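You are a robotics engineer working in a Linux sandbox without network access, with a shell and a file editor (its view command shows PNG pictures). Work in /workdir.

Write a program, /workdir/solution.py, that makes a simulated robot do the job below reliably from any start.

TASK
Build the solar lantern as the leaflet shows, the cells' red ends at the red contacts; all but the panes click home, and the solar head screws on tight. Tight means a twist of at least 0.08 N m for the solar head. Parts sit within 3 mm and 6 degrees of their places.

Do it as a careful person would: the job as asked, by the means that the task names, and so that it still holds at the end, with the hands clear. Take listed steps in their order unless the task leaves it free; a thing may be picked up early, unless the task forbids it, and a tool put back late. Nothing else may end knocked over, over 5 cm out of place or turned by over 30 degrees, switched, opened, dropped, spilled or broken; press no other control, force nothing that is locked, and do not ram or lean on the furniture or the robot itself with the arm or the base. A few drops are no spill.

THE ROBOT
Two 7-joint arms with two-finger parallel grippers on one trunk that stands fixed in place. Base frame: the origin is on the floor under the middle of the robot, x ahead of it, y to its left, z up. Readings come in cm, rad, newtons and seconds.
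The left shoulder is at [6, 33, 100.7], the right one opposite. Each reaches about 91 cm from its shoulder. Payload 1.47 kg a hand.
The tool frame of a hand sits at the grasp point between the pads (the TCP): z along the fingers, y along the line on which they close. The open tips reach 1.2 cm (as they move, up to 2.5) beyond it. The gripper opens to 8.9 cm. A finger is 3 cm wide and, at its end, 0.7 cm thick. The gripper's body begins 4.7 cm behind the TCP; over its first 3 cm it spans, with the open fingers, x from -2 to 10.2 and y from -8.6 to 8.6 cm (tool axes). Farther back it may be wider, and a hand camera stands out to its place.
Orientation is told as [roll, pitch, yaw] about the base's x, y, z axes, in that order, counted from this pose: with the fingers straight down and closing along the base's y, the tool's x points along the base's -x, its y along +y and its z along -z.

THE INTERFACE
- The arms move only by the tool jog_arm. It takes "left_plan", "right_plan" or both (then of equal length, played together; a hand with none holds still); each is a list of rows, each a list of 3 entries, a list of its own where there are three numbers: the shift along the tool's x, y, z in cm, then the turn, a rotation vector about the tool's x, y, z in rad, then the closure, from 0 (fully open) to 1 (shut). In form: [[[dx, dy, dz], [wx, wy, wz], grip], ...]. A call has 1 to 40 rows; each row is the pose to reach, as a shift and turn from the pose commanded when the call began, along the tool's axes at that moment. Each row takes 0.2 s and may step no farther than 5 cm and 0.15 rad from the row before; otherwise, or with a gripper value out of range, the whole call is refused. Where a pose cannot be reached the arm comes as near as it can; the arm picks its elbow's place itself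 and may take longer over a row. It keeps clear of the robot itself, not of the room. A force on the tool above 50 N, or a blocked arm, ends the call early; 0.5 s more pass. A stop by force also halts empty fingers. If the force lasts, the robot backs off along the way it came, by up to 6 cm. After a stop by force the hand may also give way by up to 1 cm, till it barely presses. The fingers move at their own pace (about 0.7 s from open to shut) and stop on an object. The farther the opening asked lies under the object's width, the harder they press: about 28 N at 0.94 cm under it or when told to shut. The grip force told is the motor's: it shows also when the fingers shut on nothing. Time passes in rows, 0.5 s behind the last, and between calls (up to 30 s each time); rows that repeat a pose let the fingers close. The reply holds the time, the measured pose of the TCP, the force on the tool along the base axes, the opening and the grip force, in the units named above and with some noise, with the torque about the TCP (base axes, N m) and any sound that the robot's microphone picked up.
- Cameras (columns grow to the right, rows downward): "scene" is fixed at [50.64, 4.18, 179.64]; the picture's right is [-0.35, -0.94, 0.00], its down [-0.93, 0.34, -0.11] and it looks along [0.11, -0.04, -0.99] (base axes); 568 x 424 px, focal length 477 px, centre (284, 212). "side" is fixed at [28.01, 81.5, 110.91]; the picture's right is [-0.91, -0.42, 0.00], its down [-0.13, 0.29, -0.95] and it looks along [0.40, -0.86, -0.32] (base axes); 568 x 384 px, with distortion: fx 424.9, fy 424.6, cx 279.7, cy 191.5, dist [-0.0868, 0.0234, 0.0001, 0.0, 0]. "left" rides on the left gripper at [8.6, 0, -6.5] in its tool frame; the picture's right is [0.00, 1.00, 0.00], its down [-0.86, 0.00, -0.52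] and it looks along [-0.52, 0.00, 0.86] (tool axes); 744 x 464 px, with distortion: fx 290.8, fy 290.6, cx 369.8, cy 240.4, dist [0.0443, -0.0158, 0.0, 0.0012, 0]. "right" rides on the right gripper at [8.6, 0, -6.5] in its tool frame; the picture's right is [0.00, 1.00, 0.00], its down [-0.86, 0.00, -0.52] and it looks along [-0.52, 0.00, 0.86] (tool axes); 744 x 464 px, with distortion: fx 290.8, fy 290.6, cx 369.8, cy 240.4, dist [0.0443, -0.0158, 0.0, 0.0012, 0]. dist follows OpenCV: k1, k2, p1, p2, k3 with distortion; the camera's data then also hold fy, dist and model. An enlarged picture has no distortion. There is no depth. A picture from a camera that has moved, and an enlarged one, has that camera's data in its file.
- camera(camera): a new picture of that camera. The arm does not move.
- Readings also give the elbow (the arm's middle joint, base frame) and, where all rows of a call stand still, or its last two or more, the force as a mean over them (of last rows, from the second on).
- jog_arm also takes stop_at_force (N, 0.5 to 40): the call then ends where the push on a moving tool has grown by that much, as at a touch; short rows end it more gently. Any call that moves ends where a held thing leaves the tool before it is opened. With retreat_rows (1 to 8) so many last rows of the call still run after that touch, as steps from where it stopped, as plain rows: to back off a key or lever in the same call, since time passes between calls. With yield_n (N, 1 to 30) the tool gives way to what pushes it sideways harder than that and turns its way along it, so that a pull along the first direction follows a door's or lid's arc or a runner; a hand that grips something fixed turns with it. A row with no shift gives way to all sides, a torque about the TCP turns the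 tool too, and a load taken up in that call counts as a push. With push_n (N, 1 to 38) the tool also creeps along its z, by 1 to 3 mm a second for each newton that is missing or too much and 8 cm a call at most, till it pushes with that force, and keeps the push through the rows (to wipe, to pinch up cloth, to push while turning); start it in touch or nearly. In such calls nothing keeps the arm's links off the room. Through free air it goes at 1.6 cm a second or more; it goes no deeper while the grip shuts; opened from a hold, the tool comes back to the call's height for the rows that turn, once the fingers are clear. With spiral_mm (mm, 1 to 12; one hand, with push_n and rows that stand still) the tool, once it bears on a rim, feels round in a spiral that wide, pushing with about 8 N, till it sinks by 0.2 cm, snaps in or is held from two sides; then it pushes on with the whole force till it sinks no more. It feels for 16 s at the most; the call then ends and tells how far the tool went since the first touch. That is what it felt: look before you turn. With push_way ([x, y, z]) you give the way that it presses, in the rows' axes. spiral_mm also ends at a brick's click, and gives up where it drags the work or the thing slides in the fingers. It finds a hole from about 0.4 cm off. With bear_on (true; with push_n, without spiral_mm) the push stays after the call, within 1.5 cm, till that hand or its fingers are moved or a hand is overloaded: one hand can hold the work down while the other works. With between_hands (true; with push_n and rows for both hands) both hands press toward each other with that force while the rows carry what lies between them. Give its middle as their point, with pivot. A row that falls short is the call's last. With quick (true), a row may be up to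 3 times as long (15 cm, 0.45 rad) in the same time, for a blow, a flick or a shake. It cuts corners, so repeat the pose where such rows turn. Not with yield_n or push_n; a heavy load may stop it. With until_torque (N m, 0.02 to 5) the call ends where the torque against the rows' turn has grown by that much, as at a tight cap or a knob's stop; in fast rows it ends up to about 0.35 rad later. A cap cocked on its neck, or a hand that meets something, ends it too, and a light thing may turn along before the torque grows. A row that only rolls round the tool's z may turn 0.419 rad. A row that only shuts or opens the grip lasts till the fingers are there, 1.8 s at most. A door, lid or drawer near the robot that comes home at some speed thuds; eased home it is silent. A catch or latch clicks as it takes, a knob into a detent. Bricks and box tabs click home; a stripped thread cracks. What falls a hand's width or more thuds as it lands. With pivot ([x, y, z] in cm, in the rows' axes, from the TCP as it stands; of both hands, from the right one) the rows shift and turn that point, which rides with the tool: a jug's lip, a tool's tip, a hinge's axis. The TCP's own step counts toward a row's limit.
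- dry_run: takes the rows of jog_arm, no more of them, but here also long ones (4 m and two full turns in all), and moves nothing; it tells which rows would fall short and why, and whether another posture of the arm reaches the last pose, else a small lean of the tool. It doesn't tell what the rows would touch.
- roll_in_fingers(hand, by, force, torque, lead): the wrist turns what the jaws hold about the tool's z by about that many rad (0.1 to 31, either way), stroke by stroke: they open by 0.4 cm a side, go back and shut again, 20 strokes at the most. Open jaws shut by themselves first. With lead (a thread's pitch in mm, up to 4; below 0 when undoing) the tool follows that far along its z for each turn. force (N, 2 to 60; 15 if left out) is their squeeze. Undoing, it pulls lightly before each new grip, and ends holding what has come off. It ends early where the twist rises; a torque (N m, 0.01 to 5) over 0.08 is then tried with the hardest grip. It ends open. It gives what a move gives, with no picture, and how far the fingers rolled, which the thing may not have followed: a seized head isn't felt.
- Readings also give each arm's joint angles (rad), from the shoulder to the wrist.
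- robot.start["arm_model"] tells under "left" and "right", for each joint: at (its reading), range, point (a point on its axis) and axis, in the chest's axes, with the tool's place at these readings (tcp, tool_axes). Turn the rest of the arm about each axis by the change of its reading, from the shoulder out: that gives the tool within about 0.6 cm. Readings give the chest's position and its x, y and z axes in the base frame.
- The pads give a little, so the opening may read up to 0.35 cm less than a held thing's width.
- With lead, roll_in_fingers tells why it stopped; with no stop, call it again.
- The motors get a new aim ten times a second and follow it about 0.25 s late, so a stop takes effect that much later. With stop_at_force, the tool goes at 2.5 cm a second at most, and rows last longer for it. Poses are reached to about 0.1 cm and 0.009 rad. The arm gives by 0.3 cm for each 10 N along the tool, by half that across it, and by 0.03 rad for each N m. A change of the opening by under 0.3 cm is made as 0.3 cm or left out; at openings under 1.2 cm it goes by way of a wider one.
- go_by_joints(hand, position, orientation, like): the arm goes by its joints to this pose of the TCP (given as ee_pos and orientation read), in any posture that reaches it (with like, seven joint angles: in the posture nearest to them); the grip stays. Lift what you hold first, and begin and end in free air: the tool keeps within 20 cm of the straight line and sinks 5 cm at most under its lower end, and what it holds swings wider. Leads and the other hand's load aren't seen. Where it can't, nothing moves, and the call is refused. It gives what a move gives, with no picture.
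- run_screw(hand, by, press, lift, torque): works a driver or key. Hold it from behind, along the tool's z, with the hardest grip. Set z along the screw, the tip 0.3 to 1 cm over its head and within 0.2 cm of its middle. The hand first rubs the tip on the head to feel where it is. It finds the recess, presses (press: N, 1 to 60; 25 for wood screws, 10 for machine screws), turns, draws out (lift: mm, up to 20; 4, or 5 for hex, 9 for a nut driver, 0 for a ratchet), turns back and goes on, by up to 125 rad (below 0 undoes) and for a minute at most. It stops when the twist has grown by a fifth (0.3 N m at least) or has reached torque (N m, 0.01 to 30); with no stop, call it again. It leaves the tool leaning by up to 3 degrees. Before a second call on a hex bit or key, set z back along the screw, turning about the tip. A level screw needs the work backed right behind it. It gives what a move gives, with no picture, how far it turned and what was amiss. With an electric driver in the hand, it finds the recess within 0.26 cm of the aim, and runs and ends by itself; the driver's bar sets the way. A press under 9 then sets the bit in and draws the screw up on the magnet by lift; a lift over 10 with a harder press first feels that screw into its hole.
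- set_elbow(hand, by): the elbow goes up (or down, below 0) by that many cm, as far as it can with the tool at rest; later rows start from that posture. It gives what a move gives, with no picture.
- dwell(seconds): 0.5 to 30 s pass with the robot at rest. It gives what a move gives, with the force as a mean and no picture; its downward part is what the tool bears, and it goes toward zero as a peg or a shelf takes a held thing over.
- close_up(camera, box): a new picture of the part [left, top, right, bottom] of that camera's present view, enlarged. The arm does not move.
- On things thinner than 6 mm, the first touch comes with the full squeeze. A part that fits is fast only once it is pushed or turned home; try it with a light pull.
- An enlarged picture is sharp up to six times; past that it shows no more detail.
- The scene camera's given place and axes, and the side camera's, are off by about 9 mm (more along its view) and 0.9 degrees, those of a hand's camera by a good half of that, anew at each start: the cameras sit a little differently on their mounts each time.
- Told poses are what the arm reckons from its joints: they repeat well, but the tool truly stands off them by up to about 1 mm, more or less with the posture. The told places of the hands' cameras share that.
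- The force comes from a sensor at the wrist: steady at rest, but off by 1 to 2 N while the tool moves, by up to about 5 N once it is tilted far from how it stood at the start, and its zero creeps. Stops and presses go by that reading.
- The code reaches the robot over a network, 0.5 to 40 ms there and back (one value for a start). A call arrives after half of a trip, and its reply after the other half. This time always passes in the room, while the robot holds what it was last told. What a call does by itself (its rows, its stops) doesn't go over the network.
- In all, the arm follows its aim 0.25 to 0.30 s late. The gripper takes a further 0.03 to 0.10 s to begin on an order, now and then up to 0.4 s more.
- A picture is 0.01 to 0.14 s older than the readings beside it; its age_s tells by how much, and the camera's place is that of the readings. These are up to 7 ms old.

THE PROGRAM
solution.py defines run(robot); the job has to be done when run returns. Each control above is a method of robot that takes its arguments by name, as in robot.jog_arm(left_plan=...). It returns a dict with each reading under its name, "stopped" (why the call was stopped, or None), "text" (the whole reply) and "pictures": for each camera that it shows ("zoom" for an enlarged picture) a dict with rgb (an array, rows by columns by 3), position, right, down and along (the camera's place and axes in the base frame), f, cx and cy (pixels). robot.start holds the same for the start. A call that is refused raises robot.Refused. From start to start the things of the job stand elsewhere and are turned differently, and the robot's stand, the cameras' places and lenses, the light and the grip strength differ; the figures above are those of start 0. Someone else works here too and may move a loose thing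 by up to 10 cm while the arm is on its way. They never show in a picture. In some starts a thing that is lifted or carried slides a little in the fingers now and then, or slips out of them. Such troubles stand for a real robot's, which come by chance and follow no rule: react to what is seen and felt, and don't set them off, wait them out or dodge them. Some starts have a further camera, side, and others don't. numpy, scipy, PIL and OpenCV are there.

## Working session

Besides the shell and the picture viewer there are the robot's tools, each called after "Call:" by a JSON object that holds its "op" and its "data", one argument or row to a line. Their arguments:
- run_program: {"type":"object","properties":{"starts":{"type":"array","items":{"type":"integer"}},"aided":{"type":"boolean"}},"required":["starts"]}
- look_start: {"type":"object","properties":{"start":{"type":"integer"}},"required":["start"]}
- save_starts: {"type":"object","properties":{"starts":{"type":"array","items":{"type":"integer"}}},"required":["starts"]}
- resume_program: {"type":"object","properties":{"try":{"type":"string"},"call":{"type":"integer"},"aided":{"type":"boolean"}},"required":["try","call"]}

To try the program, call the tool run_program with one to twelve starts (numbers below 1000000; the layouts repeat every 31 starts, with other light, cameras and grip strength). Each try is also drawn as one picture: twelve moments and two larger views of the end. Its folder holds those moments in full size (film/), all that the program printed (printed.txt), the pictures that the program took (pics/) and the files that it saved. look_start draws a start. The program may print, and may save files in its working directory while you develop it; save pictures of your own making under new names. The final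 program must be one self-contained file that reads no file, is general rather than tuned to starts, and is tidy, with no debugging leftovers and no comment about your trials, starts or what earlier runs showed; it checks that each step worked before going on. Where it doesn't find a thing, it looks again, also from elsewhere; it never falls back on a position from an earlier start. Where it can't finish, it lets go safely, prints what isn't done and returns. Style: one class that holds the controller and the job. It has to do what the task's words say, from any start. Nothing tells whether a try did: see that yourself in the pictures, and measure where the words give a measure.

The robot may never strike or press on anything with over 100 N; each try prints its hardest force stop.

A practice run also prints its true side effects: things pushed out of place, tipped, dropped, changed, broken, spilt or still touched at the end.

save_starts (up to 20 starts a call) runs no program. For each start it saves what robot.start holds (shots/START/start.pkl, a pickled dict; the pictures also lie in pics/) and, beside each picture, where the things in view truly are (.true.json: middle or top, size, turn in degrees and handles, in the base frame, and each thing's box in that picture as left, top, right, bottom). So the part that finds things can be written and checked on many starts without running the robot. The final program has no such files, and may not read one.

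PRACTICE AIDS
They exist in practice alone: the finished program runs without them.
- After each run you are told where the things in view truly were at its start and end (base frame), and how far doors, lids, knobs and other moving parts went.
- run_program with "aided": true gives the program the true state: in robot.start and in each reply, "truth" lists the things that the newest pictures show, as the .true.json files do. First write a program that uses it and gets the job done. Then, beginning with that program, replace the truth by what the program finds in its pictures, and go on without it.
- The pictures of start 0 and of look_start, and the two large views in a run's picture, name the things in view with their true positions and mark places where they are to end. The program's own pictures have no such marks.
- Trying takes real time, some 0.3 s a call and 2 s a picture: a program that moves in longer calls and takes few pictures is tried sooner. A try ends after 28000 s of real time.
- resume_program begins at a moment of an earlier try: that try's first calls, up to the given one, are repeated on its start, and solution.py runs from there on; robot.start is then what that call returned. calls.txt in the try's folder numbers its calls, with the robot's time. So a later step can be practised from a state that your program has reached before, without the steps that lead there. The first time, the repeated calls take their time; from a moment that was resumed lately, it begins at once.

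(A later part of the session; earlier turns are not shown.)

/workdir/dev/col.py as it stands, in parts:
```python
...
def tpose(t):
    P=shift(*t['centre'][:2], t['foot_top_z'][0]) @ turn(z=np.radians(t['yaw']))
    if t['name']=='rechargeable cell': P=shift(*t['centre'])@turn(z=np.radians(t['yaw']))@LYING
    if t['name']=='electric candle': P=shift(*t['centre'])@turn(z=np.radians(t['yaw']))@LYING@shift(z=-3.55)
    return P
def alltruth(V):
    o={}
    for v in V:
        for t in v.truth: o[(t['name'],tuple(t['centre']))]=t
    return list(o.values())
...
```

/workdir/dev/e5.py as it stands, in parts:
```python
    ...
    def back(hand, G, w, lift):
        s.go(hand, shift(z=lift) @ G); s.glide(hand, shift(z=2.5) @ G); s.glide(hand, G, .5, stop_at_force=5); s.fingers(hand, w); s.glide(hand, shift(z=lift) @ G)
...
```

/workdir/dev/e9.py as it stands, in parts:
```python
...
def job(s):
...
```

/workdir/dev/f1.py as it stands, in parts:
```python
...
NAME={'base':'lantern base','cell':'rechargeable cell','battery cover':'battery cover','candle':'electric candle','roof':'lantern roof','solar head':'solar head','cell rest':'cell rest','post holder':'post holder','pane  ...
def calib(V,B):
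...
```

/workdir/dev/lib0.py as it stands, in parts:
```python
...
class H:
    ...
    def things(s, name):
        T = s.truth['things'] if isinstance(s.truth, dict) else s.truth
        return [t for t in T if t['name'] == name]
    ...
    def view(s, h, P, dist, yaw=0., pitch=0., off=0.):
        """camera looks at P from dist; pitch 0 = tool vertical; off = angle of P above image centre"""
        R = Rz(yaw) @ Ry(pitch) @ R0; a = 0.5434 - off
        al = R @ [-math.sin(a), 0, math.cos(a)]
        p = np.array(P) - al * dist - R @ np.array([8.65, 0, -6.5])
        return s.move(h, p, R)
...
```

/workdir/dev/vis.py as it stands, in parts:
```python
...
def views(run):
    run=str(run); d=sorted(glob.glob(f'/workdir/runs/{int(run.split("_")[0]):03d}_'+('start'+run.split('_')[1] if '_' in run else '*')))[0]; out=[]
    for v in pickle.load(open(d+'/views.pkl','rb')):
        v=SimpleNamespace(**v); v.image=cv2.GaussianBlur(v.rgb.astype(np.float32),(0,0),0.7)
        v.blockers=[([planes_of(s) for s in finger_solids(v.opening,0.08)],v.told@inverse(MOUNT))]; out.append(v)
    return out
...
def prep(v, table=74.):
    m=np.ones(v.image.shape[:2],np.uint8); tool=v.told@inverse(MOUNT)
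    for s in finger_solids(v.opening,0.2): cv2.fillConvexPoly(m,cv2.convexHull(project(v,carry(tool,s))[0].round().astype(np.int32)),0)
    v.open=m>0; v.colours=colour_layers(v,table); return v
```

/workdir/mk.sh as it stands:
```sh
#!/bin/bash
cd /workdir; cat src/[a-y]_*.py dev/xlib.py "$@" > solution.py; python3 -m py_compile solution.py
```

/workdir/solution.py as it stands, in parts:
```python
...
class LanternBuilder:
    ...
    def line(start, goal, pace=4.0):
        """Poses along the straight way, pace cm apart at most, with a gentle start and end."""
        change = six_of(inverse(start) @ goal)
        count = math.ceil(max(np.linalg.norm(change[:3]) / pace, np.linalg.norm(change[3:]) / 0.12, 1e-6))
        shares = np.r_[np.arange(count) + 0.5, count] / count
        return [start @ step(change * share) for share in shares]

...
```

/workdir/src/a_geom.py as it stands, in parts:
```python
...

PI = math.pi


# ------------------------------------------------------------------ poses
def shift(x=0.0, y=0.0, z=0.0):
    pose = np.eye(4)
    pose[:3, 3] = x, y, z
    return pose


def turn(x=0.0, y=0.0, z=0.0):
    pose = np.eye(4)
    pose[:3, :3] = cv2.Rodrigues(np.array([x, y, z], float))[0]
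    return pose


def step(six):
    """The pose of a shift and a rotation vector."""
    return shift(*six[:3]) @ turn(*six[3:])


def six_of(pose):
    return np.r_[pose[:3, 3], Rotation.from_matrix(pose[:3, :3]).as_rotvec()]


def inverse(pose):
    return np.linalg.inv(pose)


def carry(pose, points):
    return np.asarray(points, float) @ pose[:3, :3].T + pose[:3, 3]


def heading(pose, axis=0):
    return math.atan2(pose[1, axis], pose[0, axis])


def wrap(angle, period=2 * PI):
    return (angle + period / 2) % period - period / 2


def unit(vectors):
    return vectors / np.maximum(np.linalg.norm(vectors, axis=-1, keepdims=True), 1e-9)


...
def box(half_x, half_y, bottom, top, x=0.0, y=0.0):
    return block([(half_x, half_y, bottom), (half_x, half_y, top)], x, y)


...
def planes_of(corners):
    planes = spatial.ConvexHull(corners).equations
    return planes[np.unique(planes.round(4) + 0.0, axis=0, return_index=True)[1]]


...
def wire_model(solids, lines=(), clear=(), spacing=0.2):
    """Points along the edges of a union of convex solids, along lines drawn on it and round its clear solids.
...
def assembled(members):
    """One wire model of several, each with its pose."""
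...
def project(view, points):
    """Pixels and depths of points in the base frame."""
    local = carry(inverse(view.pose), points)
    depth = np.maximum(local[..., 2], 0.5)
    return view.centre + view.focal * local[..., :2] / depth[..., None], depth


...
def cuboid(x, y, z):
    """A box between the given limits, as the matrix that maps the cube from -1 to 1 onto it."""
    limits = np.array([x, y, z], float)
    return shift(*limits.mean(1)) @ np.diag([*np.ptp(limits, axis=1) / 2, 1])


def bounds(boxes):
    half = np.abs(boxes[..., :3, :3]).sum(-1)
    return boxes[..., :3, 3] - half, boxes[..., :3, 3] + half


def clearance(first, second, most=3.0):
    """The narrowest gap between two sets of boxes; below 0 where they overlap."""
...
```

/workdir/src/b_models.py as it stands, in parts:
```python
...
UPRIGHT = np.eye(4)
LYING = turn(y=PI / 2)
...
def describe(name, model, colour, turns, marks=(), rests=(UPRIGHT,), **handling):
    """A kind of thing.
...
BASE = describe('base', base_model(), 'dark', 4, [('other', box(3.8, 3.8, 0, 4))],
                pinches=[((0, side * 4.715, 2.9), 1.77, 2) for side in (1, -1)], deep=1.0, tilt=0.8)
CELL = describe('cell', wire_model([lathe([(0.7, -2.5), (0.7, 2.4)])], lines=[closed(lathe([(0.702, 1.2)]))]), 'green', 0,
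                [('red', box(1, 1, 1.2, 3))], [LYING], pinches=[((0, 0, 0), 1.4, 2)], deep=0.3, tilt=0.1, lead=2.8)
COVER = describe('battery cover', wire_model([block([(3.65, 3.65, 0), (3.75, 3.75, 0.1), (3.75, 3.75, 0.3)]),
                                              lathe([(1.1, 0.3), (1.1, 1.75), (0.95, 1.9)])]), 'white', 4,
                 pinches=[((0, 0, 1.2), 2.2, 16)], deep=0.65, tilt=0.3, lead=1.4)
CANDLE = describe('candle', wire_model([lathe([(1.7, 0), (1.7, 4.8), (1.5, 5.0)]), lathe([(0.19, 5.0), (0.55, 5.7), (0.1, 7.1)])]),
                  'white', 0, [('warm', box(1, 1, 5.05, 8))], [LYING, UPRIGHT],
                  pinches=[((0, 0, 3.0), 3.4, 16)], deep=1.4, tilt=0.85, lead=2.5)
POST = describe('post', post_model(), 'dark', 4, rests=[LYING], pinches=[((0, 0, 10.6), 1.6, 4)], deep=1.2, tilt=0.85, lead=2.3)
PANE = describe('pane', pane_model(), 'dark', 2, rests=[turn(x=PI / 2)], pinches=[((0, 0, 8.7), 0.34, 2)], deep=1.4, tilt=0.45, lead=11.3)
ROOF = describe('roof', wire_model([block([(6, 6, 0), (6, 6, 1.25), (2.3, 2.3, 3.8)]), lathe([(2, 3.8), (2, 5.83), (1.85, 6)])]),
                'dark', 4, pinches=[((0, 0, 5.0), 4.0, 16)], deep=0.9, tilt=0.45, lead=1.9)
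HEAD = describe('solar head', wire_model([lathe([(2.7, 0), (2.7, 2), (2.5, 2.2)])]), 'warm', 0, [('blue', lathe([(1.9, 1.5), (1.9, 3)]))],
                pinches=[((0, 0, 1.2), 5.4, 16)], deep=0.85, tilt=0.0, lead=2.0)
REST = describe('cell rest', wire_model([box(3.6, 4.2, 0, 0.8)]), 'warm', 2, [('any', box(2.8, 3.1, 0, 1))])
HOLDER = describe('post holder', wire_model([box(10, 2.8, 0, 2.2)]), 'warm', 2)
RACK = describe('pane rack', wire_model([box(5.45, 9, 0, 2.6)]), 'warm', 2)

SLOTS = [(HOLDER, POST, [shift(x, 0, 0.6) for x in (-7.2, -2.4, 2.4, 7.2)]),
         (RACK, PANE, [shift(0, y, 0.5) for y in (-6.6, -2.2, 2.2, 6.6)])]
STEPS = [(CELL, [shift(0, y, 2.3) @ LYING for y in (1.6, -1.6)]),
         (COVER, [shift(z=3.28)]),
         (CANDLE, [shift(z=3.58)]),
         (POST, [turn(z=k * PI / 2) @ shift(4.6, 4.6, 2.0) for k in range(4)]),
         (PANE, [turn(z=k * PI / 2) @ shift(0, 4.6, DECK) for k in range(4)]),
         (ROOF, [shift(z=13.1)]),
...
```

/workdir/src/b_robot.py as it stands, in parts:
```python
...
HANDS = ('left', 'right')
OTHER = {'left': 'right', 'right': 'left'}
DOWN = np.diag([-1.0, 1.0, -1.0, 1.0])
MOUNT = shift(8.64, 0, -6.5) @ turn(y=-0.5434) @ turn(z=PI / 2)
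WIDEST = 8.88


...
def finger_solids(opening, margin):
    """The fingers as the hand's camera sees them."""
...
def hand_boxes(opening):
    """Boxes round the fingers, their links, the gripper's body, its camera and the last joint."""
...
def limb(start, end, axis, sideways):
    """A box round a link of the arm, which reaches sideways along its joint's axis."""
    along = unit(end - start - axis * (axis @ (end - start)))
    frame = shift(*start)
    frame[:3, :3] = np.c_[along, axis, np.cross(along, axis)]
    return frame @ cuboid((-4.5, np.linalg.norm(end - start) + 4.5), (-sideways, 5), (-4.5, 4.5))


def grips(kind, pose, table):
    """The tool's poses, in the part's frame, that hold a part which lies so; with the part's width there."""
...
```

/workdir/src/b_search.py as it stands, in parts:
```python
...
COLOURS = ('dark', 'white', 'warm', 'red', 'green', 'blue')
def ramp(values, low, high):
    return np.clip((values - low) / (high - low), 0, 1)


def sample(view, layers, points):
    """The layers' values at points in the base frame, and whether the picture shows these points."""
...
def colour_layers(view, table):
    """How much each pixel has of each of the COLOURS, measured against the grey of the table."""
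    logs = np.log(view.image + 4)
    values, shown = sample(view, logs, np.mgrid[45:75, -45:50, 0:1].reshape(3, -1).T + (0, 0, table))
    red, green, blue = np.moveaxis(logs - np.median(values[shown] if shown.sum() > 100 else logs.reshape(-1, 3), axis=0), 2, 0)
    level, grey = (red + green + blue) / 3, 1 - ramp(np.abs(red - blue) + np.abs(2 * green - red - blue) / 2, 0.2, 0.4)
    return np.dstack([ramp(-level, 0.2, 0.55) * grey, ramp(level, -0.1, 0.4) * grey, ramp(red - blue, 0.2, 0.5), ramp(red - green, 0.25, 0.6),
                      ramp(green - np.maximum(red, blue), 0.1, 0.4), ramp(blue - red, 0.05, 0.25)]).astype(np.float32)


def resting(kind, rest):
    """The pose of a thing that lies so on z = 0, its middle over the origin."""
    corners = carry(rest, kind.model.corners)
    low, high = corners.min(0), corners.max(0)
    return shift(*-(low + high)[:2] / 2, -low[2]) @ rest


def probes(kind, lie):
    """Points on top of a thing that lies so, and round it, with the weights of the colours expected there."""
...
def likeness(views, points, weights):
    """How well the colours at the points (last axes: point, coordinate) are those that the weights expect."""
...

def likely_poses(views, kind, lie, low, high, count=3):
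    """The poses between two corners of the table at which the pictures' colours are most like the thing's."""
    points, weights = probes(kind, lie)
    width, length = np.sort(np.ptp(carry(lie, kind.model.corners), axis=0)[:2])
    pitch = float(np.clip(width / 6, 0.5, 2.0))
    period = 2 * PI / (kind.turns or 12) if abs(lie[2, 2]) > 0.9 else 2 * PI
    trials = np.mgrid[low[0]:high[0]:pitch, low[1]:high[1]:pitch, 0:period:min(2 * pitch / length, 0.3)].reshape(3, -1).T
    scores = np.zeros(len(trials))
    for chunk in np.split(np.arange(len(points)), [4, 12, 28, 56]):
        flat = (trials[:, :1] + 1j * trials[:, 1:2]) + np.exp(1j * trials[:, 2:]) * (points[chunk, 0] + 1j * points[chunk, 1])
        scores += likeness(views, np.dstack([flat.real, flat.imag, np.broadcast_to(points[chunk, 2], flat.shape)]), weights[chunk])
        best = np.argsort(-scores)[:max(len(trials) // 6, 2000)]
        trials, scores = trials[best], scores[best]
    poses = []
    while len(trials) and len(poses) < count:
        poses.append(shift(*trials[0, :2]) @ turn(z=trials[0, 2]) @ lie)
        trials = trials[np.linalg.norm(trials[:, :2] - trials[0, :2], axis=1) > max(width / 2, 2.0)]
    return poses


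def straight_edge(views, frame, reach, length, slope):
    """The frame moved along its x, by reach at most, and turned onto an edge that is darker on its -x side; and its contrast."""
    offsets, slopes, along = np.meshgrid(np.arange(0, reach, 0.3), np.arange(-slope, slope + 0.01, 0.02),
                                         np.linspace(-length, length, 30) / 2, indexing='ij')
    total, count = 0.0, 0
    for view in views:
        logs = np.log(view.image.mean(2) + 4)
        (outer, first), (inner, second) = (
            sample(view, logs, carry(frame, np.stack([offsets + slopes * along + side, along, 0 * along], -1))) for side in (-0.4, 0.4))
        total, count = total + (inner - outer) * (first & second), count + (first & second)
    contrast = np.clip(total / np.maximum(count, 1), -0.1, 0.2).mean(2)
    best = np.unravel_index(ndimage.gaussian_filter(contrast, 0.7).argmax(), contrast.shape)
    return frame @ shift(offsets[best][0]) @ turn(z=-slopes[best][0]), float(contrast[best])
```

View /workdir/view/m.png

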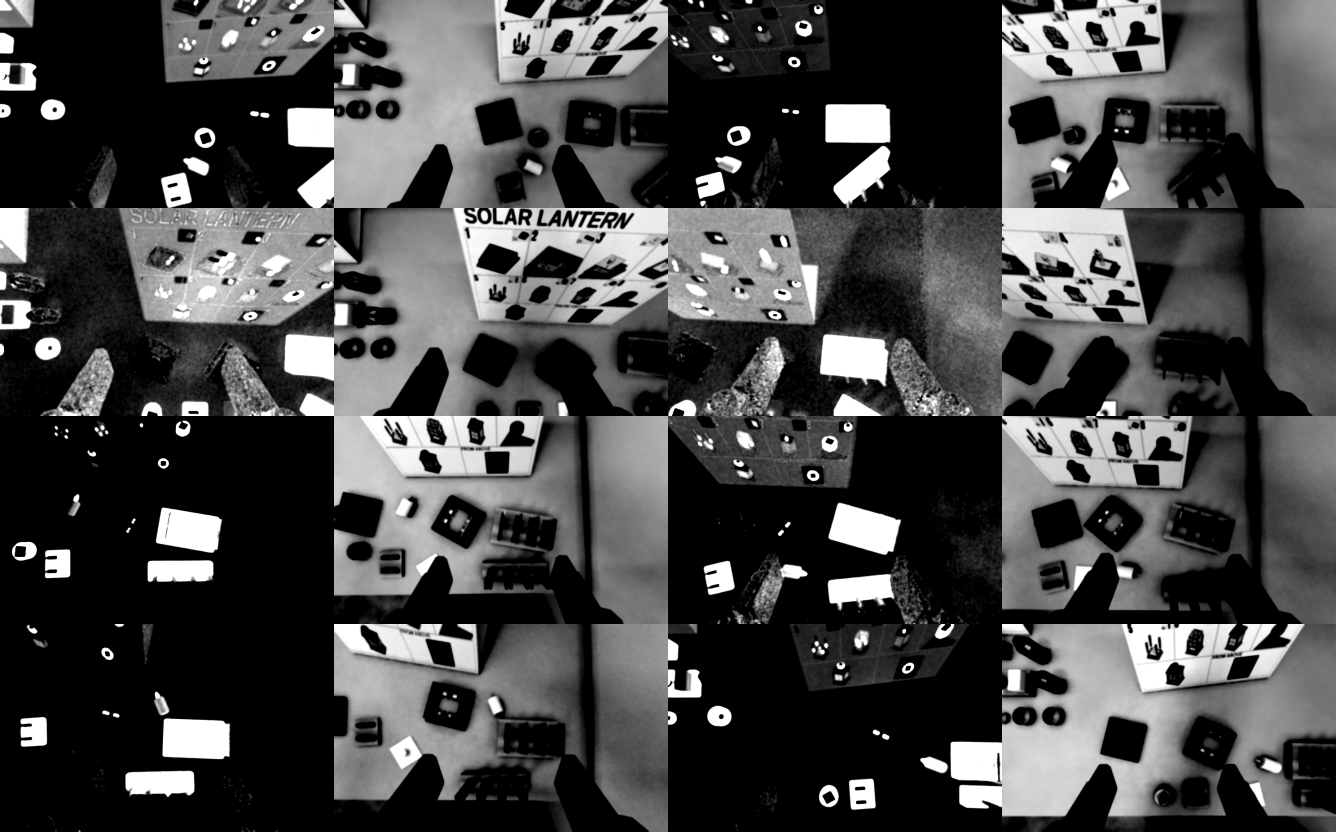

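```bash
cd /workdir && python3 - <<'E'
s=open('src/b_search.py').read()
a=s.index("    logs = np.log(view.image + 4)"); b=s.index("def resting")
s=s[:a]+'''    red, green, blue = np.moveaxis(np.log(view.image + 4), 2, 0)
    tints = np.dstack([(red + green + blue) / 3, red - blue, green - (red + blue) / 2])
    values, shown = sample(view, tints, np.mgrid[45:75, -45:50, 0:1].reshape(3, -1).T + (0, 0, table))
    level, warm, green = np.moveaxis(tints - np.median(values[shown] if shown.sum() > 100 else tints.reshape(-1, 3), axis=0), 2, 0)
    grey = 1 - ramp(np.abs(warm) + np.abs(green), 0.2, 0.4)
    return np.dstack([ramp(-level, 0.2, 0.55) * grey, ramp(level, -0.1, 0.4) * grey, ramp(warm, 0.2, 0.5), ramp(warm / 2 - green, 0.25, 0.6),
                      ramp(green - np.abs(warm) / 2, 0.1, 0.4), ramp(-warm, 0.08, 0.28)])


'''+s[b:]
s=s.replace("for side in (-0.4, 0.4)","for side in (-0.7, 0.7)").replace("gaussian_filter(contrast, 0.7)","gaussian_filter(contrast, (2, 1))")
s=s.replace('''def likely_poses(views, kind, lie, low, high, count=3):
    """The poses between two corners of the table at which the pictures' colours are most like the thing's."""''','''def likely_poses(views, kind, lie, region, taken, count=3):
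    """The poses in a region (two corners), outside the boxes taken, at which the colours are most like the thing's."""''')
s=s.replace('''    trials = np.mgrid[low[0]:high[0]:pitch, low[1]:high[1]:pitch, 0:period:min(2 * pitch / length, 0.3)].reshape(3, -1).T
''','''    spots = np.mgrid[region[0][0]:region[1][0]:pitch, region[0][1]:region[1][1]:pitch].reshape(2, -1).T
    spots = spots[distance_from(taken, spots) > 0]
    yaws = np.arange(0, period, min(2 * pitch / length, 0.3))
    trials = np.c_[np.repeat(spots, len(yaws), axis=0), np.tile(yaws, len(spots))].astype(np.float32)
''')
open('src/b_search.py','w').write(s)
s=open('src/a_geom.py').read()
s+='''

def distance_from(boxes, spots):
    """How far each spot (x, y) is from the nearest of the boxes, seen from above."""
    nearest = np.full(len(spots), np.inf)
    for each in boxes:
        sides = each[:2, :3]
        first = unit(sides[:, np.linalg.norm(sides, axis=0).argmax()])
        ways = np.array([first, first[::-1] * (1, -1)])
        beyond = np.abs((spots - each[:2, 3]) @ ways.T) - np.abs(ways @ sides).sum(1)
        nearest = np.minimum(nearest, np.linalg.norm(np.maximum(beyond, 0), axis=1))
    return nearest
'''
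open('src/a_geom.py','w').write(s)
E
cat > dev/f3.py <<'E'
import sys,time; sys.path.insert(0,'/workdir/dev')
from f1 import *
for s in map(int,sys.argv[1:]):
    V=views(f'11_{s}'); T=alltruth(V)
    S=[prep(v) for v in V[:4]]; o=[]
    L,c=max((straight_edge(S[2:],shift(60,y,74),42,42,0.36) for y in range(-21,22,3)),key=lambda r:r[1])
    tr=[tpose(t)@shift(0,-9.65,0) for t in T if t['name']=='leaflet']
    f,c1=straight_edge(S,shift(22,5,74),38,70,.1); r,c2=straight_edge(S[1::2],shift(65,-68,74)@turn(z=PI/2),28,35,.1)
    print(s,f"L {L[:2,3].round(1)} {heading(L):.2f} {c:.2f}"+(f" true {tr[0][:2,3].round(1)} {heading(tr[0],1):.2f}" if tr else ''),f"|| front {f[0,3]:.1f} {heading(f):.2f} {c1:.2f} right {r[1,3]:.1f} {heading(r)-PI/2:.2f} {c2:.2f}")
E
time python3 dev/f3.py 31 32 33 34 35 36 37 38 39 40 41 42
```

```text
31 L [60. -9.] -0.02 0.13 true [93.1  7. ] -0.17 || front 49.6 0.00 0.16 right -48.8 0.00 0.17
32 L [ 84.9 -12. ] -0.08 0.12 true [ 84.5 -12.5] -0.07 || front 44.5 -0.02 0.20 right -48.8 0.00 0.20
33 L [77.7  3. ] -0.08 0.13 || front 49.6 0.00 0.20 right -58.4 -0.02 0.19
34 L [84.9  0. ] -0.04 0.15 true [83.9 -4.2] -0.02 || front 44.8 0.00 0.20 right -48.5 0.00 0.20
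35 L [83.1 12. ] -0.24 0.13 true [82.1 10.3] -0.23 || front 40.0 0.00 0.20 right -49.1 0.00 0.20
36 L [ 77.1 -18. ] -0.28 0.12 true [ 87.9 -10. ] 0.00 || front 49.9 -0.02 0.20 right -47.9 0.00 0.19
37 L [ 73.5 -21. ] 0.12 0.13 true [80.4  5.5] -0.03 || front 39.1 0.00 0.20 right -49.1 0.00 0.20
38 L [ 74.1 -18. ] -0.02 0.13 true [82.   0.8] 0.07 || front 39.1 0.00 0.20 right -48.8 0.00 0.20
39 L [ 65.4 -18. ] -0.02 0.15 || front 39.7 0.00 0.20 right -48.2 0.00 0.20
40 L [86.7 15. ] 0.12 0.16 || front 44.8 0.00 0.20 right -47.6 0.00 0.20
41 L [ 66. -21.] -0.14 0.13 || front 39.1 0.00 0.20 right -48.8 0.00 0.20
42 L [ 67.8 -21. ] -0.20 0.12 true [69.3  6.7] -0.03 || front 30.1 0.00 0.18 right -49.1 0.00 0.20
real	0m14.295s
user	0m13.959s
sys	0m0.524s
```

```bash
cd /workdir && python3 - <<'E'
import sys; sys.path.insert(0,'/workdir/dev')
from f1 import *
ims=[]
for s,k in ((42,2),(38,3),(32,3)):
    V=views(f'11_{s}'); T=alltruth(V); calib(V,[tpose(t) for t in T if t['name']=='lantern base'][0]); v=V[k]
    L=[tpose(t) for t in T if t['name']=='leaflet'][0]
    z,x=np.mgrid[28:-2:-0.1,-24:24:0.1]
    px=project(v,carry(L,np.dstack([x,-9.65+19.3*z/26.5,z])))[0].astype(np.float32)
    im=cv2.remap(v.rgb[...,::-1].copy(),px,None,cv2.INTER_LINEAR)
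    for a in range(-20,21,5): cv2.circle(im,(int((a+24)*10),290),2,(0,0,255),-1)
    for a in range(0,28,5): cv2.circle(im,(10,int((28-a)*10)),2,(0,0,255),-1)
    ims.append(im)
cv2.imwrite('view/m.png',np.hstack(ims))
E
```

```text
(no output)
```

View /workdir/view/m.png

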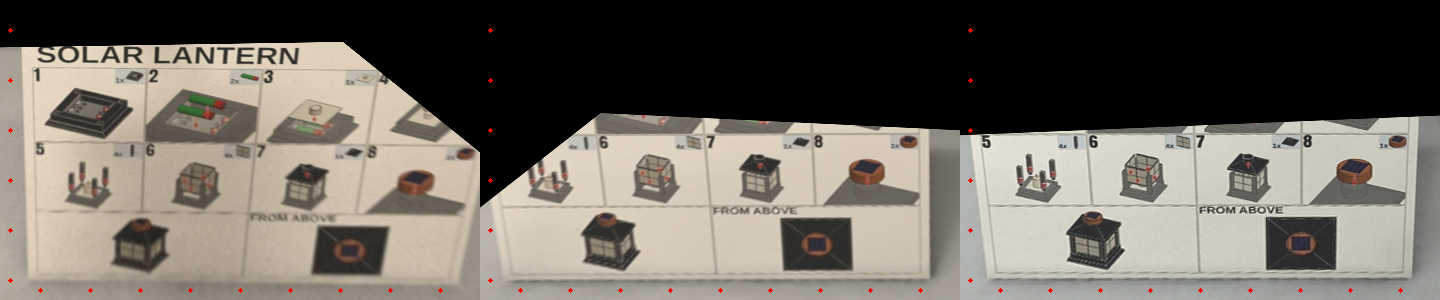

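```bash
cd /workdir && python3 - <<'E'
s=open('src/b_models.py').read()
s=s.replace('''
SLOTS =''','''SLOPE = turn(x=PI / 3)
LEAFLET = describe('leaflet', wire_model([carry(SLOPE, box(21, 5, -0.6, 0, 0, 5))], spacing=0.5), 'white', 1,
                   [('any', carry(SLOPE, box(22, 3, -2, 2, 0, 10.3)))] +
                   [('dark', carry(SLOPE, box(2.8, 2.6, -2, 2, x, 4.2))) for x in (-10.4, 10.2)])

SLOTS =''')
open('src/b_models.py','w').write(s)
E
cat > dev/f3.py <<'E'
import sys,time; sys.path.insert(0,'/workdir/dev')
from f1 import *
for s in map(int,sys.argv[1:]):
    V=views(f'11_{s}'); T=alltruth(V)
    S=[prep(v) for v in V[:4]]; o=[]; K=LEAFLET
    lie=shift(z=74)@resting(K,UPRIGHT); pts,w=probes(K,lie)
    P=likely_poses(S,K,lie,((60,-30),(110,30)),[])
    tr=[tpose(t)@shift(0,-9.65,0) for t in T if t['name']=='leaflet']
    print(s,[(p[:2,3].round(1),round(heading(p,1),2),round(float(likeness(S,carry(p@inverse(lie),pts),w)),2)) for p in P],(f" true {tr[0][:2,3].round(1)} {heading(tr[0],1):.2f}" if tr else ''))
E
time python3 dev/f3.py 31 32 33 34 35 36 37 38 39 40 41 42 | sed 's/array//g'
```

```text
31 [(([94.1,  6.4]), -0.2, 0.57), (([95.9,  3.3]), -0.07, 0.38), (([96.9,  8.6]), -0.33, 0.37)]  true [93.1  7. ] -0.17
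32 [(([62.9, 13.1]), -0.29, 0.35), (([73.8, 11.9]), -2.96, 0.31), (([ 96.9, -24.2]), 0.24, 0.3)]  true [ 84.5 -12.5] -0.07
33 [(([95.9, -8.5]), 0.19, 0.57), (([ 95.9, -11.2]), 0.19, 0.42), (([94. , -5.2]), 0.02, 0.39)] 
34 [(([84.8, -5. ]), -0.07, 0.38), (([79.1, 10.4]), -1.82, 0.34), (([77.8, 12.9]), -2.04, 0.33)]  true [83.9 -4.2] -0.02
35 [(([74.8, 21.5]), -1.6, 0.35), (([69.5, 24.2]), -1.34, 0.35), (([66.2, 12.6]), -2.7, 0.33)]  true [82.1 10.3] -0.23
36 [(([ 91.5, -10.5]), -0.42, 0.34), (([ 81.7, -22.6]), 1.42, 0.27), (([82.4, -8.9]), -1.34, 0.25)]  true [ 87.9 -10. ] 0.00
37 [(([73.2, 24. ]), -2.04, 0.33), (([89.6,  1.6]), -0.9, 0.29), (([78.2, -8. ]), -1.82, 0.28)]  true [80.4  5.5] -0.03
38 [(([95.9, -6.9]), -0.03, 0.31), (([60.9,  5.3]), -0.11, 0.28), (([74.1, 15.7]), -2.04, 0.28)]  true [82.   0.8] 0.07
39 [(([65. ,  7.1]), 2.05, 0.38), (([74.6,  9.8]), -2.26, 0.36), (([85.8, -8.9]), 3.1, 0.36)] 
40 [(([62.8, 21.3]), 0.06, 0.31), (([88.5,  9.5]), 0.02, 0.28), (([95., 11.]), 0.15, 0.27)] 
41 [(([65.5,  3.5]), -3.0, 0.37), (([57.4,  4.9]), -0.33, 0.36), (([66.4,  6.3]), -3.0, 0.35)] 
42 [(([62.8, 12.3]), -3.14, 0.32), (([63.6,  2.5]), -2.26, 0.31), (([64., 26.]), -1.34, 0.3)]  true [69.3  6.7] -0.03
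real	0m27.742s
user	0m24.060s
sys	0m3.870s
```

```bash
cd /workdir && cat >> src/b_search.py <<'E'


def leaflet_foot(views, table):
    """The middle of the leaflet's lower edge, x pointing away from the robot: blank paper with two dark pictures rises behind it."""
    blank = np.array([-19.5, -17.5, -15.5, -5, -3, 3, 4.5, 16, 18, 19.5])
    marks = ([(1.2, y, 2.1, 'white', 1) for y in blank] + [(2.5, y, 4.3, 'white', 1) for y in blank] +
             [(x, y, 0, 'white', -1) for x in (-1, -2.5) for y in blank] +
             [(x, side * y, x * 1.73, 'dark', 1) for x in (1.4, 2.6) for y in (8.8, 11.8) for side in (1, -1)])
    poses = [shift(x, y, table) @ turn(z=yaw) for x in np.arange(60, 106) for y in range(-26, 27, 2) for yaw in np.arange(-0.4, 0.41, 0.05)]
    points = np.array([(*mark[:3], 1) for mark in marks]) @ np.array(poses).transpose(0, 2, 1)
    weights = np.array([np.equal(COLOURS, colour) * sign for *_, colour, sign in marks])
    return poses[likeness(views, points[..., :3], weights).argmax()]
E
python3 - <<'E'
s=open('/workdir/src/b_models.py').read()
a=s.index('SLOPE = '); b=s.index('\nSLOTS =')
open('/workdir/src/b_models.py','w').write(s[:a]+s[b:])
E
cat > dev/f3.py <<'E'
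import sys,time; sys.path.insert(0,'/workdir/dev')
from f1 import *
for s in map(int,sys.argv[1:]):
    V=views(f'11_{s}'); T=alltruth(V)
    S=[prep(v) for v in V[:4]]; p=leaflet_foot(S,74.)
    tr=[tpose(t)@shift(0,-9.65,0) for t in T if t['name']=='leaflet']
    print(s,p[:2,3].round(1),round(heading(p),2),(f" true {tr[0][:2,3].round(1)} {heading(tr[0],1):.2f}" if tr else ''))
E
time python3 dev/f3.py 31 32 33 34 35 36 37 38 39 40 41 42 | sed 's/array//g'
```

```text
31 [95.  8.] -0.2  true [93.1  7. ] -0.17
32 [ 85. -12.] -0.05  true [ 84.5 -12.5] -0.07
33 [95. -8.] 0.2 
34 [85. -4.] -0.05  true [83.9 -4.2] -0.02
35 [83. 10.] -0.2  true [82.1 10.3] -0.23
36 [ 90. -10.] 0.0  true [ 87.9 -10. ] 0.00
37 [81.  6.] -0.05  true [80.4  5.5] -0.03
38 [82.  0.] 0.1  true [82.   0.8] 0.07
39 [ 82. -10.] 0.1 
40 [88.  8.] 0.1 
41 [82. -6.] -0.25 
42 [70.  6.] -0.05  true [69.3  6.7] -0.03
real	0m13.149s
user	0m12.178s
sys	0m1.164s
```

```bash
cd /workdir && cat > src/c_control.py <<'E'


class Mishap(Exception):
    """A step did not go as planned."""


class LanternBuilder:
    """The controller of the two arms, and the job.

    A thing has a kind and a pose, a seat (its pose in the base) once it is built in, and a fixture while it stands in one.
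    """

    def __init__(self, robot):
        self.robot = robot
        self.reply = robot.start
        self.closure = dict.fromkeys(HANDS, 0.0)
        self.mount_error = dict.fromkeys(HANDS, np.eye(4))
        self.reading_error = dict.fromkeys(HANDS, np.zeros(6))
        self.heard = ''
        self.table = 74.0
        self.front = None
        self.room = [cuboid((25, 110), (-70, 70), (0, self.table + 15))]
        self.things = []
        self.base = None
        self.load = None
        self.active = None

    # -------------------------------------------------------------- readings

    def call(self, control, **arguments):
        self.reply = getattr(self.robot, control)(**arguments)
        self.heard += ''.join(line for line in self.reply['text'].splitlines() if line.startswith('heard'))
        return self.reply

    def reading(self, hand, name):
        return np.array(self.reply[f'{hand}_{name}'], float)

    def told_tool(self, hand):
        pose = shift(*self.reading(hand, 'ee_pos'))
        pose[:3, :3] = Rotation.from_euler('xyz', self.reading(hand, 'orientation')).as_matrix()
        return pose @ DOWN

    def tool(self, hand):
        """The tool's pose, in agreement with where its camera was told to be in the last picture."""
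        told, error = self.told_tool(hand), self.reading_error[hand]
        pose = turn(*error[3:]) @ told
        pose[:3, 3] = told[:3, 3] + error[:3]
        return pose

    def opening(self, hand):
        return round(float(self.reading(hand, 'grip_width')), 2)

    # -------------------------------------------------------------- kinematics

    def shoulder(self, hand):
        return np.add(self.robot.start['chest position'], self.robot.start['arm_model'][hand]['point'][0])

    def arm(self, hand, angles):
        """The tool's pose and the joints' points and axes at these joint angles."""
        model = self.robot.start['arm_model'][hand]
        rotation, origin = np.eye(3), np.array(self.robot.start['chest position'], float)
        points, axes = np.array(model['point']), unit(np.array(model['axis']))
        for k, change in enumerate(angles - np.array(model['at'])):
            joint = cv2.Rodrigues(axes[k] * change)[0]
            moved = rotation @ (points[k] - joint @ points[k])
            points[k], axes[k] = rotation @ points[k] + origin, rotation @ axes[k]
            rotation, origin = rotation @ joint, origin + moved
        pose = shift(*(rotation @ model['tcp'] + origin))
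        pose[:3, :3] = rotation @ np.array(model['tool_axes']).T
        return pose, points, axes

    def posture(self, hand, pose):
        """Joint angles for the pose with the elbow straight up, or None where the arm would be near a limit."""
        wrist = carry(pose, [0, 0, -24.7]) - self.shoulder(hand)
        if np.linalg.norm(wrist) > 73:
            return None
        angles = np.array([math.atan2(wrist[1], wrist[0]) * self.robot.start['arm_model'][hand]['axis'][0][2], 0.3, 0, 1.7, 0, 1.0, 0])
        at, _, axes = self.arm(hand, angles)
        angles[6] = heading(inverse(at) @ pose) * (axes[6] @ at[:3, 2])
        free = [0, 1, 3, 4, 5, 6]
        for _ in range(20):
            at, points, axes = self.arm(hand, angles)
            error = np.r_[(pose[:3, 3] - at[:3, 3]) / 30, cv2.Rodrigues(pose[:3, :3] @ at[:3, :3].T)[0].ravel()]
            if np.abs(error).max() < 5e-4:
                angles[6] = wrap(angles[6])
                roomy = 0.62 < angles[3] < 2.9 and 0.2 < angles[5] < 2.7 and abs(angles[4]) < 2.0 and abs(angles[6]) < 2.9
                return angles if roomy else None
            jacobian = np.vstack([np.cross(axes, at[:3, 3] - points).T / 30, axes.T])[:, free]
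            change = jacobian.T @ np.linalg.solve(jacobian @ jacobian.T + 1e-3 * np.eye(6), error)
            angles[free] += change * min(1.0, 0.5 / np.abs(change).max())
        return None

    def body(self, hand, angles, opening):
        """The tool's pose, and boxes round the hand, the forearm and the elbow."""
        pose, points, axes = self.arm(hand, angles)
        forearm, elbow = limb(points[5], points[3], axes[5], 11), limb(points[3], points[2], axes[3], 12.5)
        return pose, np.concatenate([pose @ hand_boxes(opening), [forearm, elbow]])

    def obstacles(self, hand, without=()):
        """Boxes round the room, the other arm and the things on the table."""
        other = OTHER[hand]
        angles = self.reading(other, 'joint angles') if other != self.active or hand == self.active else self.posture(other, PARK[other])
        return np.array([*self.room, *self.body(other, angles, WIDEST)[1], *self.boxes(without)])

    def boxes(self, without=()):
        return [thing.pose @ thing.kind.box for thing in self.things if not any(thing is other for other in without)]

    # -------------------------------------------------------------- motion

    def jog(self, hand, steps, **options):
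        """Plays steps (shift and rotation vector in the tool's axes) as rows; gives the reason of a stop, if any."""
        rows = [[list(map(float, six[:3])), list(map(float, six[3:])), self.closure[hand]] for six in steps]
        return self.call('jog_arm', **{f'{hand}_plan': rows}, **options)['stopped']

    def glide(self, hand, goal, pace=3.0, **options):
        """Goes straight to the goal, by pace cm a row at most; gives the reason of a stop, if any."""
        change = six_of(inverse(self.tool(hand)) @ goal)
        count = min(math.ceil(max(np.linalg.norm(change[:3]) / pace, np.linalg.norm(change[3:]) / 0.1, 1e-6)), 39)
        return self.jog(hand, [change * share / count for share in np.r_[np.arange(count) + 0.5, count]], **options)

    def move(self, hand, goal, pace=3.0):
        stopped = self.glide(hand, goal, pace)
        if stopped:
            raise Mishap(stopped)

    def rise(self, hand, height):
        self.move(hand, shift(z=height) @ self.tool(hand), 1.5)

    def swing(self, hand, pose, angles):
        """Goes to the pose by the joints."""
        try:
            stopped = self.call('go_by_joints', hand=hand, position=pose[:3, 3].tolist(), like=angles.tolist(),
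                                orientation=Rotation.from_matrix((pose @ DOWN)[:3, :3]).as_euler('xyz').tolist())['stopped']
        except self.robot.Refused as refusal:
            stopped = str(refusal)
        if stopped:
            raise Mishap(stopped)

    def fingers(self, hand, opening):
        self.closure[hand] = float(np.clip(1 - opening / WIDEST, 0, 1))
        self.jog(hand, [np.zeros(6)] * 2)

    def route(self, hand, goal):
        """The lowest clear way to the goal: the poses and postures after rising and before sinking."""
        start, opening = self.tool(hand), self.opening(hand)
        carried = np.array([self.load.grip @ self.load.kind.box] if self.load else np.zeros((0, 4, 4)))
        obstacles = self.obstacles(hand, [self.load])

        def lifted(pose, height, pull):
            lift = max(0.0, self.table + height - bounds(pose @ np.concatenate([hand_boxes(opening), carried]))[0][:, 2].min())
            return shift(*unit((self.shoulder(hand) - pose[:3, 3])[:2]) * pull * lift, lift) @ pose

        def clear(first, last, ends, middle):
            count = math.ceil(np.abs(last - first) @ (35, 35, 20, 20, 10, 12, 5) + 1e-6)
            for k in range(1, count + 1):
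                pose, boxes = self.body(hand, first + (last - first) * k / count, opening)
                if clearance(np.concatenate([boxes, pose @ carried]), obstacles) < min(middle, ends + 0.4 * min(k, count - k)):
                    return False
            return True

        now, last = self.reading(hand, 'joint angles'), self.posture(hand, goal)
        for margin, height, pull in itertools.product((1.5, 0.5), np.arange(7.5, 36, 2.5), (0, 0.4, 0.8)) if last is not None else ():
            poses = [lifted(start, height, pull), lifted(goal, height, pull)]
            up, over = (self.posture(hand, pose) for pose in poses)
            if (up is not None and over is not None and clear(up, over, margin / 3, margin)
                    and clear(now, up, -0.3, -0.3) and clear(over, last, -0.1, -0.1)):
                return poses, over
        raise Mishap('there is no clear way for the arm')

    def travel(self, hand, goal):
        """Takes the hand to the goal over whatever is in the way, after parking the other one."""
        if self.active not in (hand, None):
            self.park()
        self.active = hand
        (up, over), angles = self.route(hand, goal)
        if np.linalg.norm((up - self.tool(hand))[:3, 3]) > 0.1:
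            self.move(hand, up)
        self.swing(hand, over, angles)
        if np.linalg.norm((over - goal)[:3, 3]) > 0.1:
            stopped = self.glide(hand, goal, stop_at_force=8)
            if stopped:
                raise Mishap(stopped)

    def park(self):
        if self.active:
            self.travel(self.active, PARK[self.active])
            self.active = None

    # -------------------------------------------------------------- pictures

    def look(self, hand, points=None, margin=1.0):
        """A picture of the hand's camera, enlarged to the points with a margin in cm."""
        lens = self.robot.start['pictures'][hand]
        size = np.array(lens['rgb'].shape[1::-1], float)
        low, high = np.zeros(2), size
        if points is not None:
            local = carry(inverse(self.tool(hand) @ MOUNT @ self.mount_error[hand]), points)
            depth = np.maximum(local[:, 2:], 2.0)
            slopes = np.clip(np.vstack([(local[:, :2] - margin) / depth, (local[:, :2] + margin) / depth]), -1.3, 1.3)
            square = (slopes ** 2).sum(1, keepdims=True)
            pixels = slopes * (1 + lens['dist'][0] * square + lens['dist'][1] * square ** 2) * lens['f'] + (lens['cx'], lens['cy'])
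            low, high = np.clip(pixels.min(0), 0, size), np.clip(pixels.max(0), 0, size)
            span = size * np.clip(((high - low) / size).max(), 1 / 6, 1)
            low = np.clip((low + high - span) / 2, 0, size - span)
            high = low + span
        picture = self.call('close_up', camera=hand, box=[round(v) for v in (*low, *high)])['pictures']['zoom']
        told = shift(*picture['position'])
        told[:3, :3] = Rotation.from_matrix(np.c_[picture['right'], picture['down'], picture['along']]).as_matrix()
        tool, read = told @ inverse(MOUNT), self.told_tool(hand)
        self.reading_error[hand] = np.r_[tool[:3, 3] - read[:3, 3], six_of(tool @ inverse(read))[3:]]
        return make_view(picture, hand, told, self.mount_error[hand], self.opening(hand), self.table)

    def gaze(self, hand, point, distance, yaws):
        """Points the hand's camera at the point from that far, with the tool as upright as the arm allows."""
        outward = math.atan2(*(point - self.shoulder(hand))[1::-1])
        obstacles = self.obstacles(hand, [self.load])
        for tilt, yaw in itertools.product(np.arange(0, 1.0, 0.15), yaws):
            pose = turn(z=outward) @ turn(y=-tilt) @ turn(z=yaw) @ DOWN
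            pose[:3, 3] = point - carry(pose @ MOUNT, unit(np.array([0, -0.15, 1])) * distance)
            angles = self.posture(hand, pose)
            if angles is not None and clearance(self.body(hand, angles, WIDEST)[1], obstacles) > 1.5:
                self.travel(hand, pose)
                return True
        return False
E
cat > src/d_see.py <<'E'

    # -------------------------------------------------------------- knowing where things are

    def add(self, kind, pose, fixture=None):
        self.things.append(SimpleNamespace(kind=kind, pose=pose, seat=None, fixture=fixture, grip=None))
        return self.things[-1]

    def lantern(self):
        return [thing for thing in self.things if thing.seat is not None]

    def carried_by(self, thing):
        """The thing and all that is built into it or stands in it."""
        if thing is self.base:
            return self.lantern()
        return [other for other in self.things if other is thing or other.fixture is thing]

    def update(self, thing, pose):
        change = pose @ inverse(thing.pose)
        for member in self.carried_by(thing):
            member.pose = change @ member.pose

    def blockers(self, around, without=()):
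        """The solids of the things near a pose, which may hide it."""
        return [(thing.kind.model.solids, thing.pose) for thing in self.things
                if np.linalg.norm((thing.pose - around)[:2, 3]) < 22 and not any(thing is other for other in without)]

    def find(self, views, kind, region, without=(), lies=None):
        """The pose in the region at which the pictures show a thing of this kind best, or None."""
        taken = self.room + [box for box in self.boxes(without) if kind is not CELL or box[2, 2] < 0.01]
        best, found = 1.0, None
        for lie in lies or [resting(kind, rest) for rest in kind.rests]:
            lie = shift(z=self.table) @ lie
            points, weights = probes(kind, lie)
            width, length = np.ptp(carry(lie, kind.model.corners), axis=0)[:2]
            spread = [max(0.8, length / 6), max(0.8, width / 6), 0.1, 0.005, 0.005, 0.2]
            spread[:2] = [max(spread[:2])] * 2
            for pose in likely_poses(views, kind, lie, region, taken):
                frame = pose @ inverse(lie) @ shift(z=self.table)
                pose, support = refit(views, kind.model, pose, frame, spread, self.blockers(pose, without))
                colours = likeness(views, carry(pose @ inverse(lie), points), weights)
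                if support > 0.4 and support + colours > best:
                    best, found = support + colours, pose
        return found

    def overview(self, offset):
        """Four pictures of the table, two by each hand."""
        views = []
        for hand, side in zip(HANDS, (1, -1)):
            self.fingers(hand, WIDEST)
            for x, tilt in ((48, 0.3), (66, 0.6)):
                self.travel(hand, shift(x - offset / 2, side * (21 - offset), self.table + 33) @ turn(y=-tilt) @ turn(z=PI) @ DOWN)
                views.append(self.look(hand))
        return views

    def search(self, views, kind, lies=None):
        """Finds a thing in the pictures of the table, taking more of them from elsewhere if need be."""
        for offset in (None, 12, -6):
            if offset is not None:
                views += self.overview(offset)
            pose = self.find(views[-4:], kind, WORKSPACE, lies=lies)
            if pose is not None:
                return self.add(kind, pose)
        raise Mishap(f'the {kind.name} is not to be seen')

    def survey(self):
        """Finds the base, calibrates the cameras on it, then finds the room's edges and all other things."""
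        unknown, self.active = self.room, 'right'
        self.park()
        views = self.overview(0)
        self.room = room_boxes(views, self.table)
        self.base = self.search(views, BASE)
        self.base.seat = np.eye(4)
        self.room += unknown
        self.calibrate()
        for view in views:
            view.pose = view.told @ self.mount_error[view.hand]
        self.room = room_boxes(views, self.table)
        self.front = straight_edge(views, shift(22, 5, self.table), 38, 70)
        for kind in (ROOF, RACK, HOLDER):
            self.search(views, kind)
        for holder, kind, slots in SLOTS:
            fixture = next(thing for thing in self.things if thing.kind is holder)
            for slot in slots:
                self.add(kind, fixture.pose @ slot, fixture)
        cells = [self.search(views, CELL, [shift(z=height) @ resting(CELL, LYING) for height in (0.5, 0)]) for _ in range(2)]
        middle = np.mean([cell.pose[:3, 3] for cell in cells], axis=0)
        rest = self.add(REST, shift(*middle[:2], self.table) @ turn(z=heading(cells[0].pose, 2)))
        for cell in cells:
            cell.fixture = rest
        for kind in (COVER, HEAD, CANDLE):
            self.search(views, kind)

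    def calibrate(self):
        """Looks at the base from several sides, and works out how the cameras sit and how high the table is."""
        sights = []
        for hand in HANDS[::-1]:
            for yaw in (-0.7, -2.0, 2.0, 0.7):
                if self.gaze(hand, self.base.pose[:3, 3] + (0, 0, 2), 38, [yaw]):
                    view = self.look(hand, [self.base.pose[:3, 3] + (0, 0, 2)], 10)
                    pose, support = refit([view], BASE.model, self.base.pose, self.base.pose, [1.8, 1.8, 1.2, 0.03, 0.03, 0.08])
                    if not sights:
                        pose = toward_contacts(view, pose)
                        self.base.pose = self.base.pose @ turn(z=heading(inverse(self.base.pose) @ pose))
                        pose, support = refit([view], BASE.model, pose, pose, [0.5, 0.5, 0.5, 0.03, 0.03, 0.03])
                    if support > 0.5:
                        sights.append((hand, view.told, inverse(view.pose) @ pose))
        if min(sum(sight[0] == hand for sight in sights) for hand in HANDS) < 2:
            raise Mishap('the base is not seen well enough to calibrate the cameras')
        guess = shift(*self.base.pose[:2, 3], self.table) @ turn(z=heading(self.base.pose))

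        def misfit(values):
            errors, base = dict(zip(HANDS, values[:12].reshape(2, 6))), guess @ step(values[12:])
            return np.concatenate([six_of(inverse(base) @ told @ step(errors[hand]) @ seen) / (0.04, 0.04, 0.05, 0.005, 0.005, 0.003)
                                   for hand, told, seen in sights] +
                                  [error / (0.5, 0.5, 0.5, 0.01, 0.01, 0.01) for error in errors.values()] +
                                  [values[14:17] / (0.15, 0.002, 0.002)])

        values = optimize.least_squares(misfit, optimize.least_squares(misfit, np.zeros(18)).x, loss='soft_l1').x
        self.mount_error = dict(zip(HANDS, map(step, values[:12].reshape(2, 6))))
        self.base.pose = guess @ step(values[12:] * (1, 1, 1, 0, 0, 1))
        self.table = self.base.pose[2, 3]

    def confirm(self, view, thing, spread):
        """Fits a thing, with what is built into it, near where it should be; tells whether it is there."""
        members = self.lantern() if thing is self.base else [thing]
        model = assembled([(member.kind.model, inverse(thing.pose) @ member.pose) for member in members])
        centre = (thing.pose @ thing.kind.box)[:3, 3]
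        frame = thing.pose if abs(thing.pose[2, 2]) > 0.9 else shift(*centre) @ turn(z=heading(thing.pose, 2))
        pose, support = refit([view], model, thing.pose, frame, spread, self.blockers(thing.pose, members))
        if support > 0.45:
            self.update(thing, pose)
        return support > 0.45

    def confirm_load(self, hand, view):
        """Fits the part in the hand, which may have slid between the pads."""
        load, tool = self.load, self.tool(hand)
        pose, support = refit([view], load.kind.model, tool @ load.grip, tool, [0.7, 0.08, 0.7, 0.015, 0.12, 0.03],
                              self.blockers(tool, [load]))
        if support < 0.35:
            raise Mishap(f'the {load.kind.name} is not seen in the hand')
        load.pose, load.grip = pose, inverse(tool) @ pose

    def seek(self, hand, thing):
        """Finds a thing that is not where it should be: near there first, then all over the table."""
        point = np.r_[thing.pose[:2, 3], self.table]
        for attempt in range(5):
            views = self.overview(12 * (attempt - 3)) if attempt > 2 else []
            if attempt < 3 and self.gaze(hand, point, 36, [(PI, 2.2, -2.2), (1.2, 2.0, 0.6), (-1.2, -2.0, -0.6)][attempt]):
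                views = [self.look(hand)]
            region = WORKSPACE if attempt > 2 else (point[:2] - 20, point[:2] + 20)
            pose = self.find(views, thing.kind, region, self.carried_by(thing)) if views else None
            if pose is not None:
                thing.fixture = None
                self.update(thing, pose)
                return
        raise Mishap(f'the {thing.kind.name} is not to be seen')
E
cat > src/e_plan.py <<'E'

    # -------------------------------------------------------------- planning

    def strain(self, hand, pose, rise, opening, obstacles):
        """How awkward it is to come straight down to a pose from that high; infinite where it is out of reach or blocked."""
        cost = 6 * math.acos(min(1.0, -pose[2, 2])) ** 2
        for height in (0, rise):
            angles = self.posture(hand, shift(z=height) @ pose)
            if angles is None:
                return math.inf
            boxes = self.body(hand, angles, opening)[1]
            gap = clearance(boxes, obstacles)
            if gap < 0.12 or bounds(boxes)[0][:, 2].min() < self.table - 0.2:
                return math.inf
            cost += 0.6 * max(0, 1.2 - gap) + 2 * max(0, 0.9 - angles[3]) + 0.03 * angles[6] ** 2 + 2 * max(0, abs(angles[6]) - 2.6)
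        return cost

    def plan(self, thing, pose, targets, seated):
        """The easiest hand and grip that take a thing from a pose to one of the targets: its seats, or places on the table."""
        kind, best = thing.kind, None
        rise, tilt = (kind.lead, kind.tilt) if seated else (HOVER, 0.85)
        around_pick = {hand: self.obstacles(hand, [*self.carried_by(thing), thing.fixture if kind is CELL else None]) for hand in HANDS}
        around_target = {hand: self.obstacles(hand, [*self.carried_by(thing), *(self.lantern() if seated and kind in SUNK else [])])
                         for hand in HANDS}
        known = {}
        for (grip, width), hand in itertools.product(sorted(grips(kind, pose, self.table), key=lambda each: (pose @ each[0])[2, 2]), HANDS):
            if best and 6 * math.acos(min(1.0, -(pose @ grip)[2, 2])) ** 2 > best.cost:
                break
            options = [target for target in targets if -(target @ grip)[2, 2] > math.cos(tilt + 0.06)]
            slack, first = min(((slack, self.strain(hand, pose @ grip, HOVER, width + slack, around_pick[hand]) + 0.6 / slack)
                                for slack in (1.4, 0.7) if options), key=lambda each: each[1], default=(0, math.inf))
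            for target in options if first < (best.cost if best else math.inf) else ():
                key = hand, ((target @ grip).round(1) + 0.0).tobytes()
                if key not in known:
                    known[key] = self.strain(hand, target @ grip, rise, width + RELEASE, around_target[hand])
                cost = first + known[key] + 0.1 * (hand != self.active)
                if cost < (best.cost if best else math.inf):
                    best = SimpleNamespace(cost=cost, thing=thing, hand=hand, grip=grip, width=width, slack=slack, target=target)
        return best

    def seats(self, kind, seat):
        """The poses, all alike to look at, in which a part fills its seat."""
        count = 1 if kind is CELL else kind.turns or 16
        return [self.base.pose @ seat @ turn(z=2 * PI * k / count) for k in range(count)]

    def table_spots(self):
        """A grid of spots on the table, how far each is from the front edge, and how far from each shoulder."""
        spots = np.mgrid[30:80:1.0, -32:46:1.0].reshape(2, -1).T
        inland = (spots - self.front[:2, 3]) @ self.front[:2, 0]
        return spots, inland, {hand: np.linalg.norm(spots - self.shoulder(hand)[:2], axis=1) for hand in HANDS}

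    def building_site(self):
        """Poses for the base that both arms reach from above, and the small parts that lie in the way there."""
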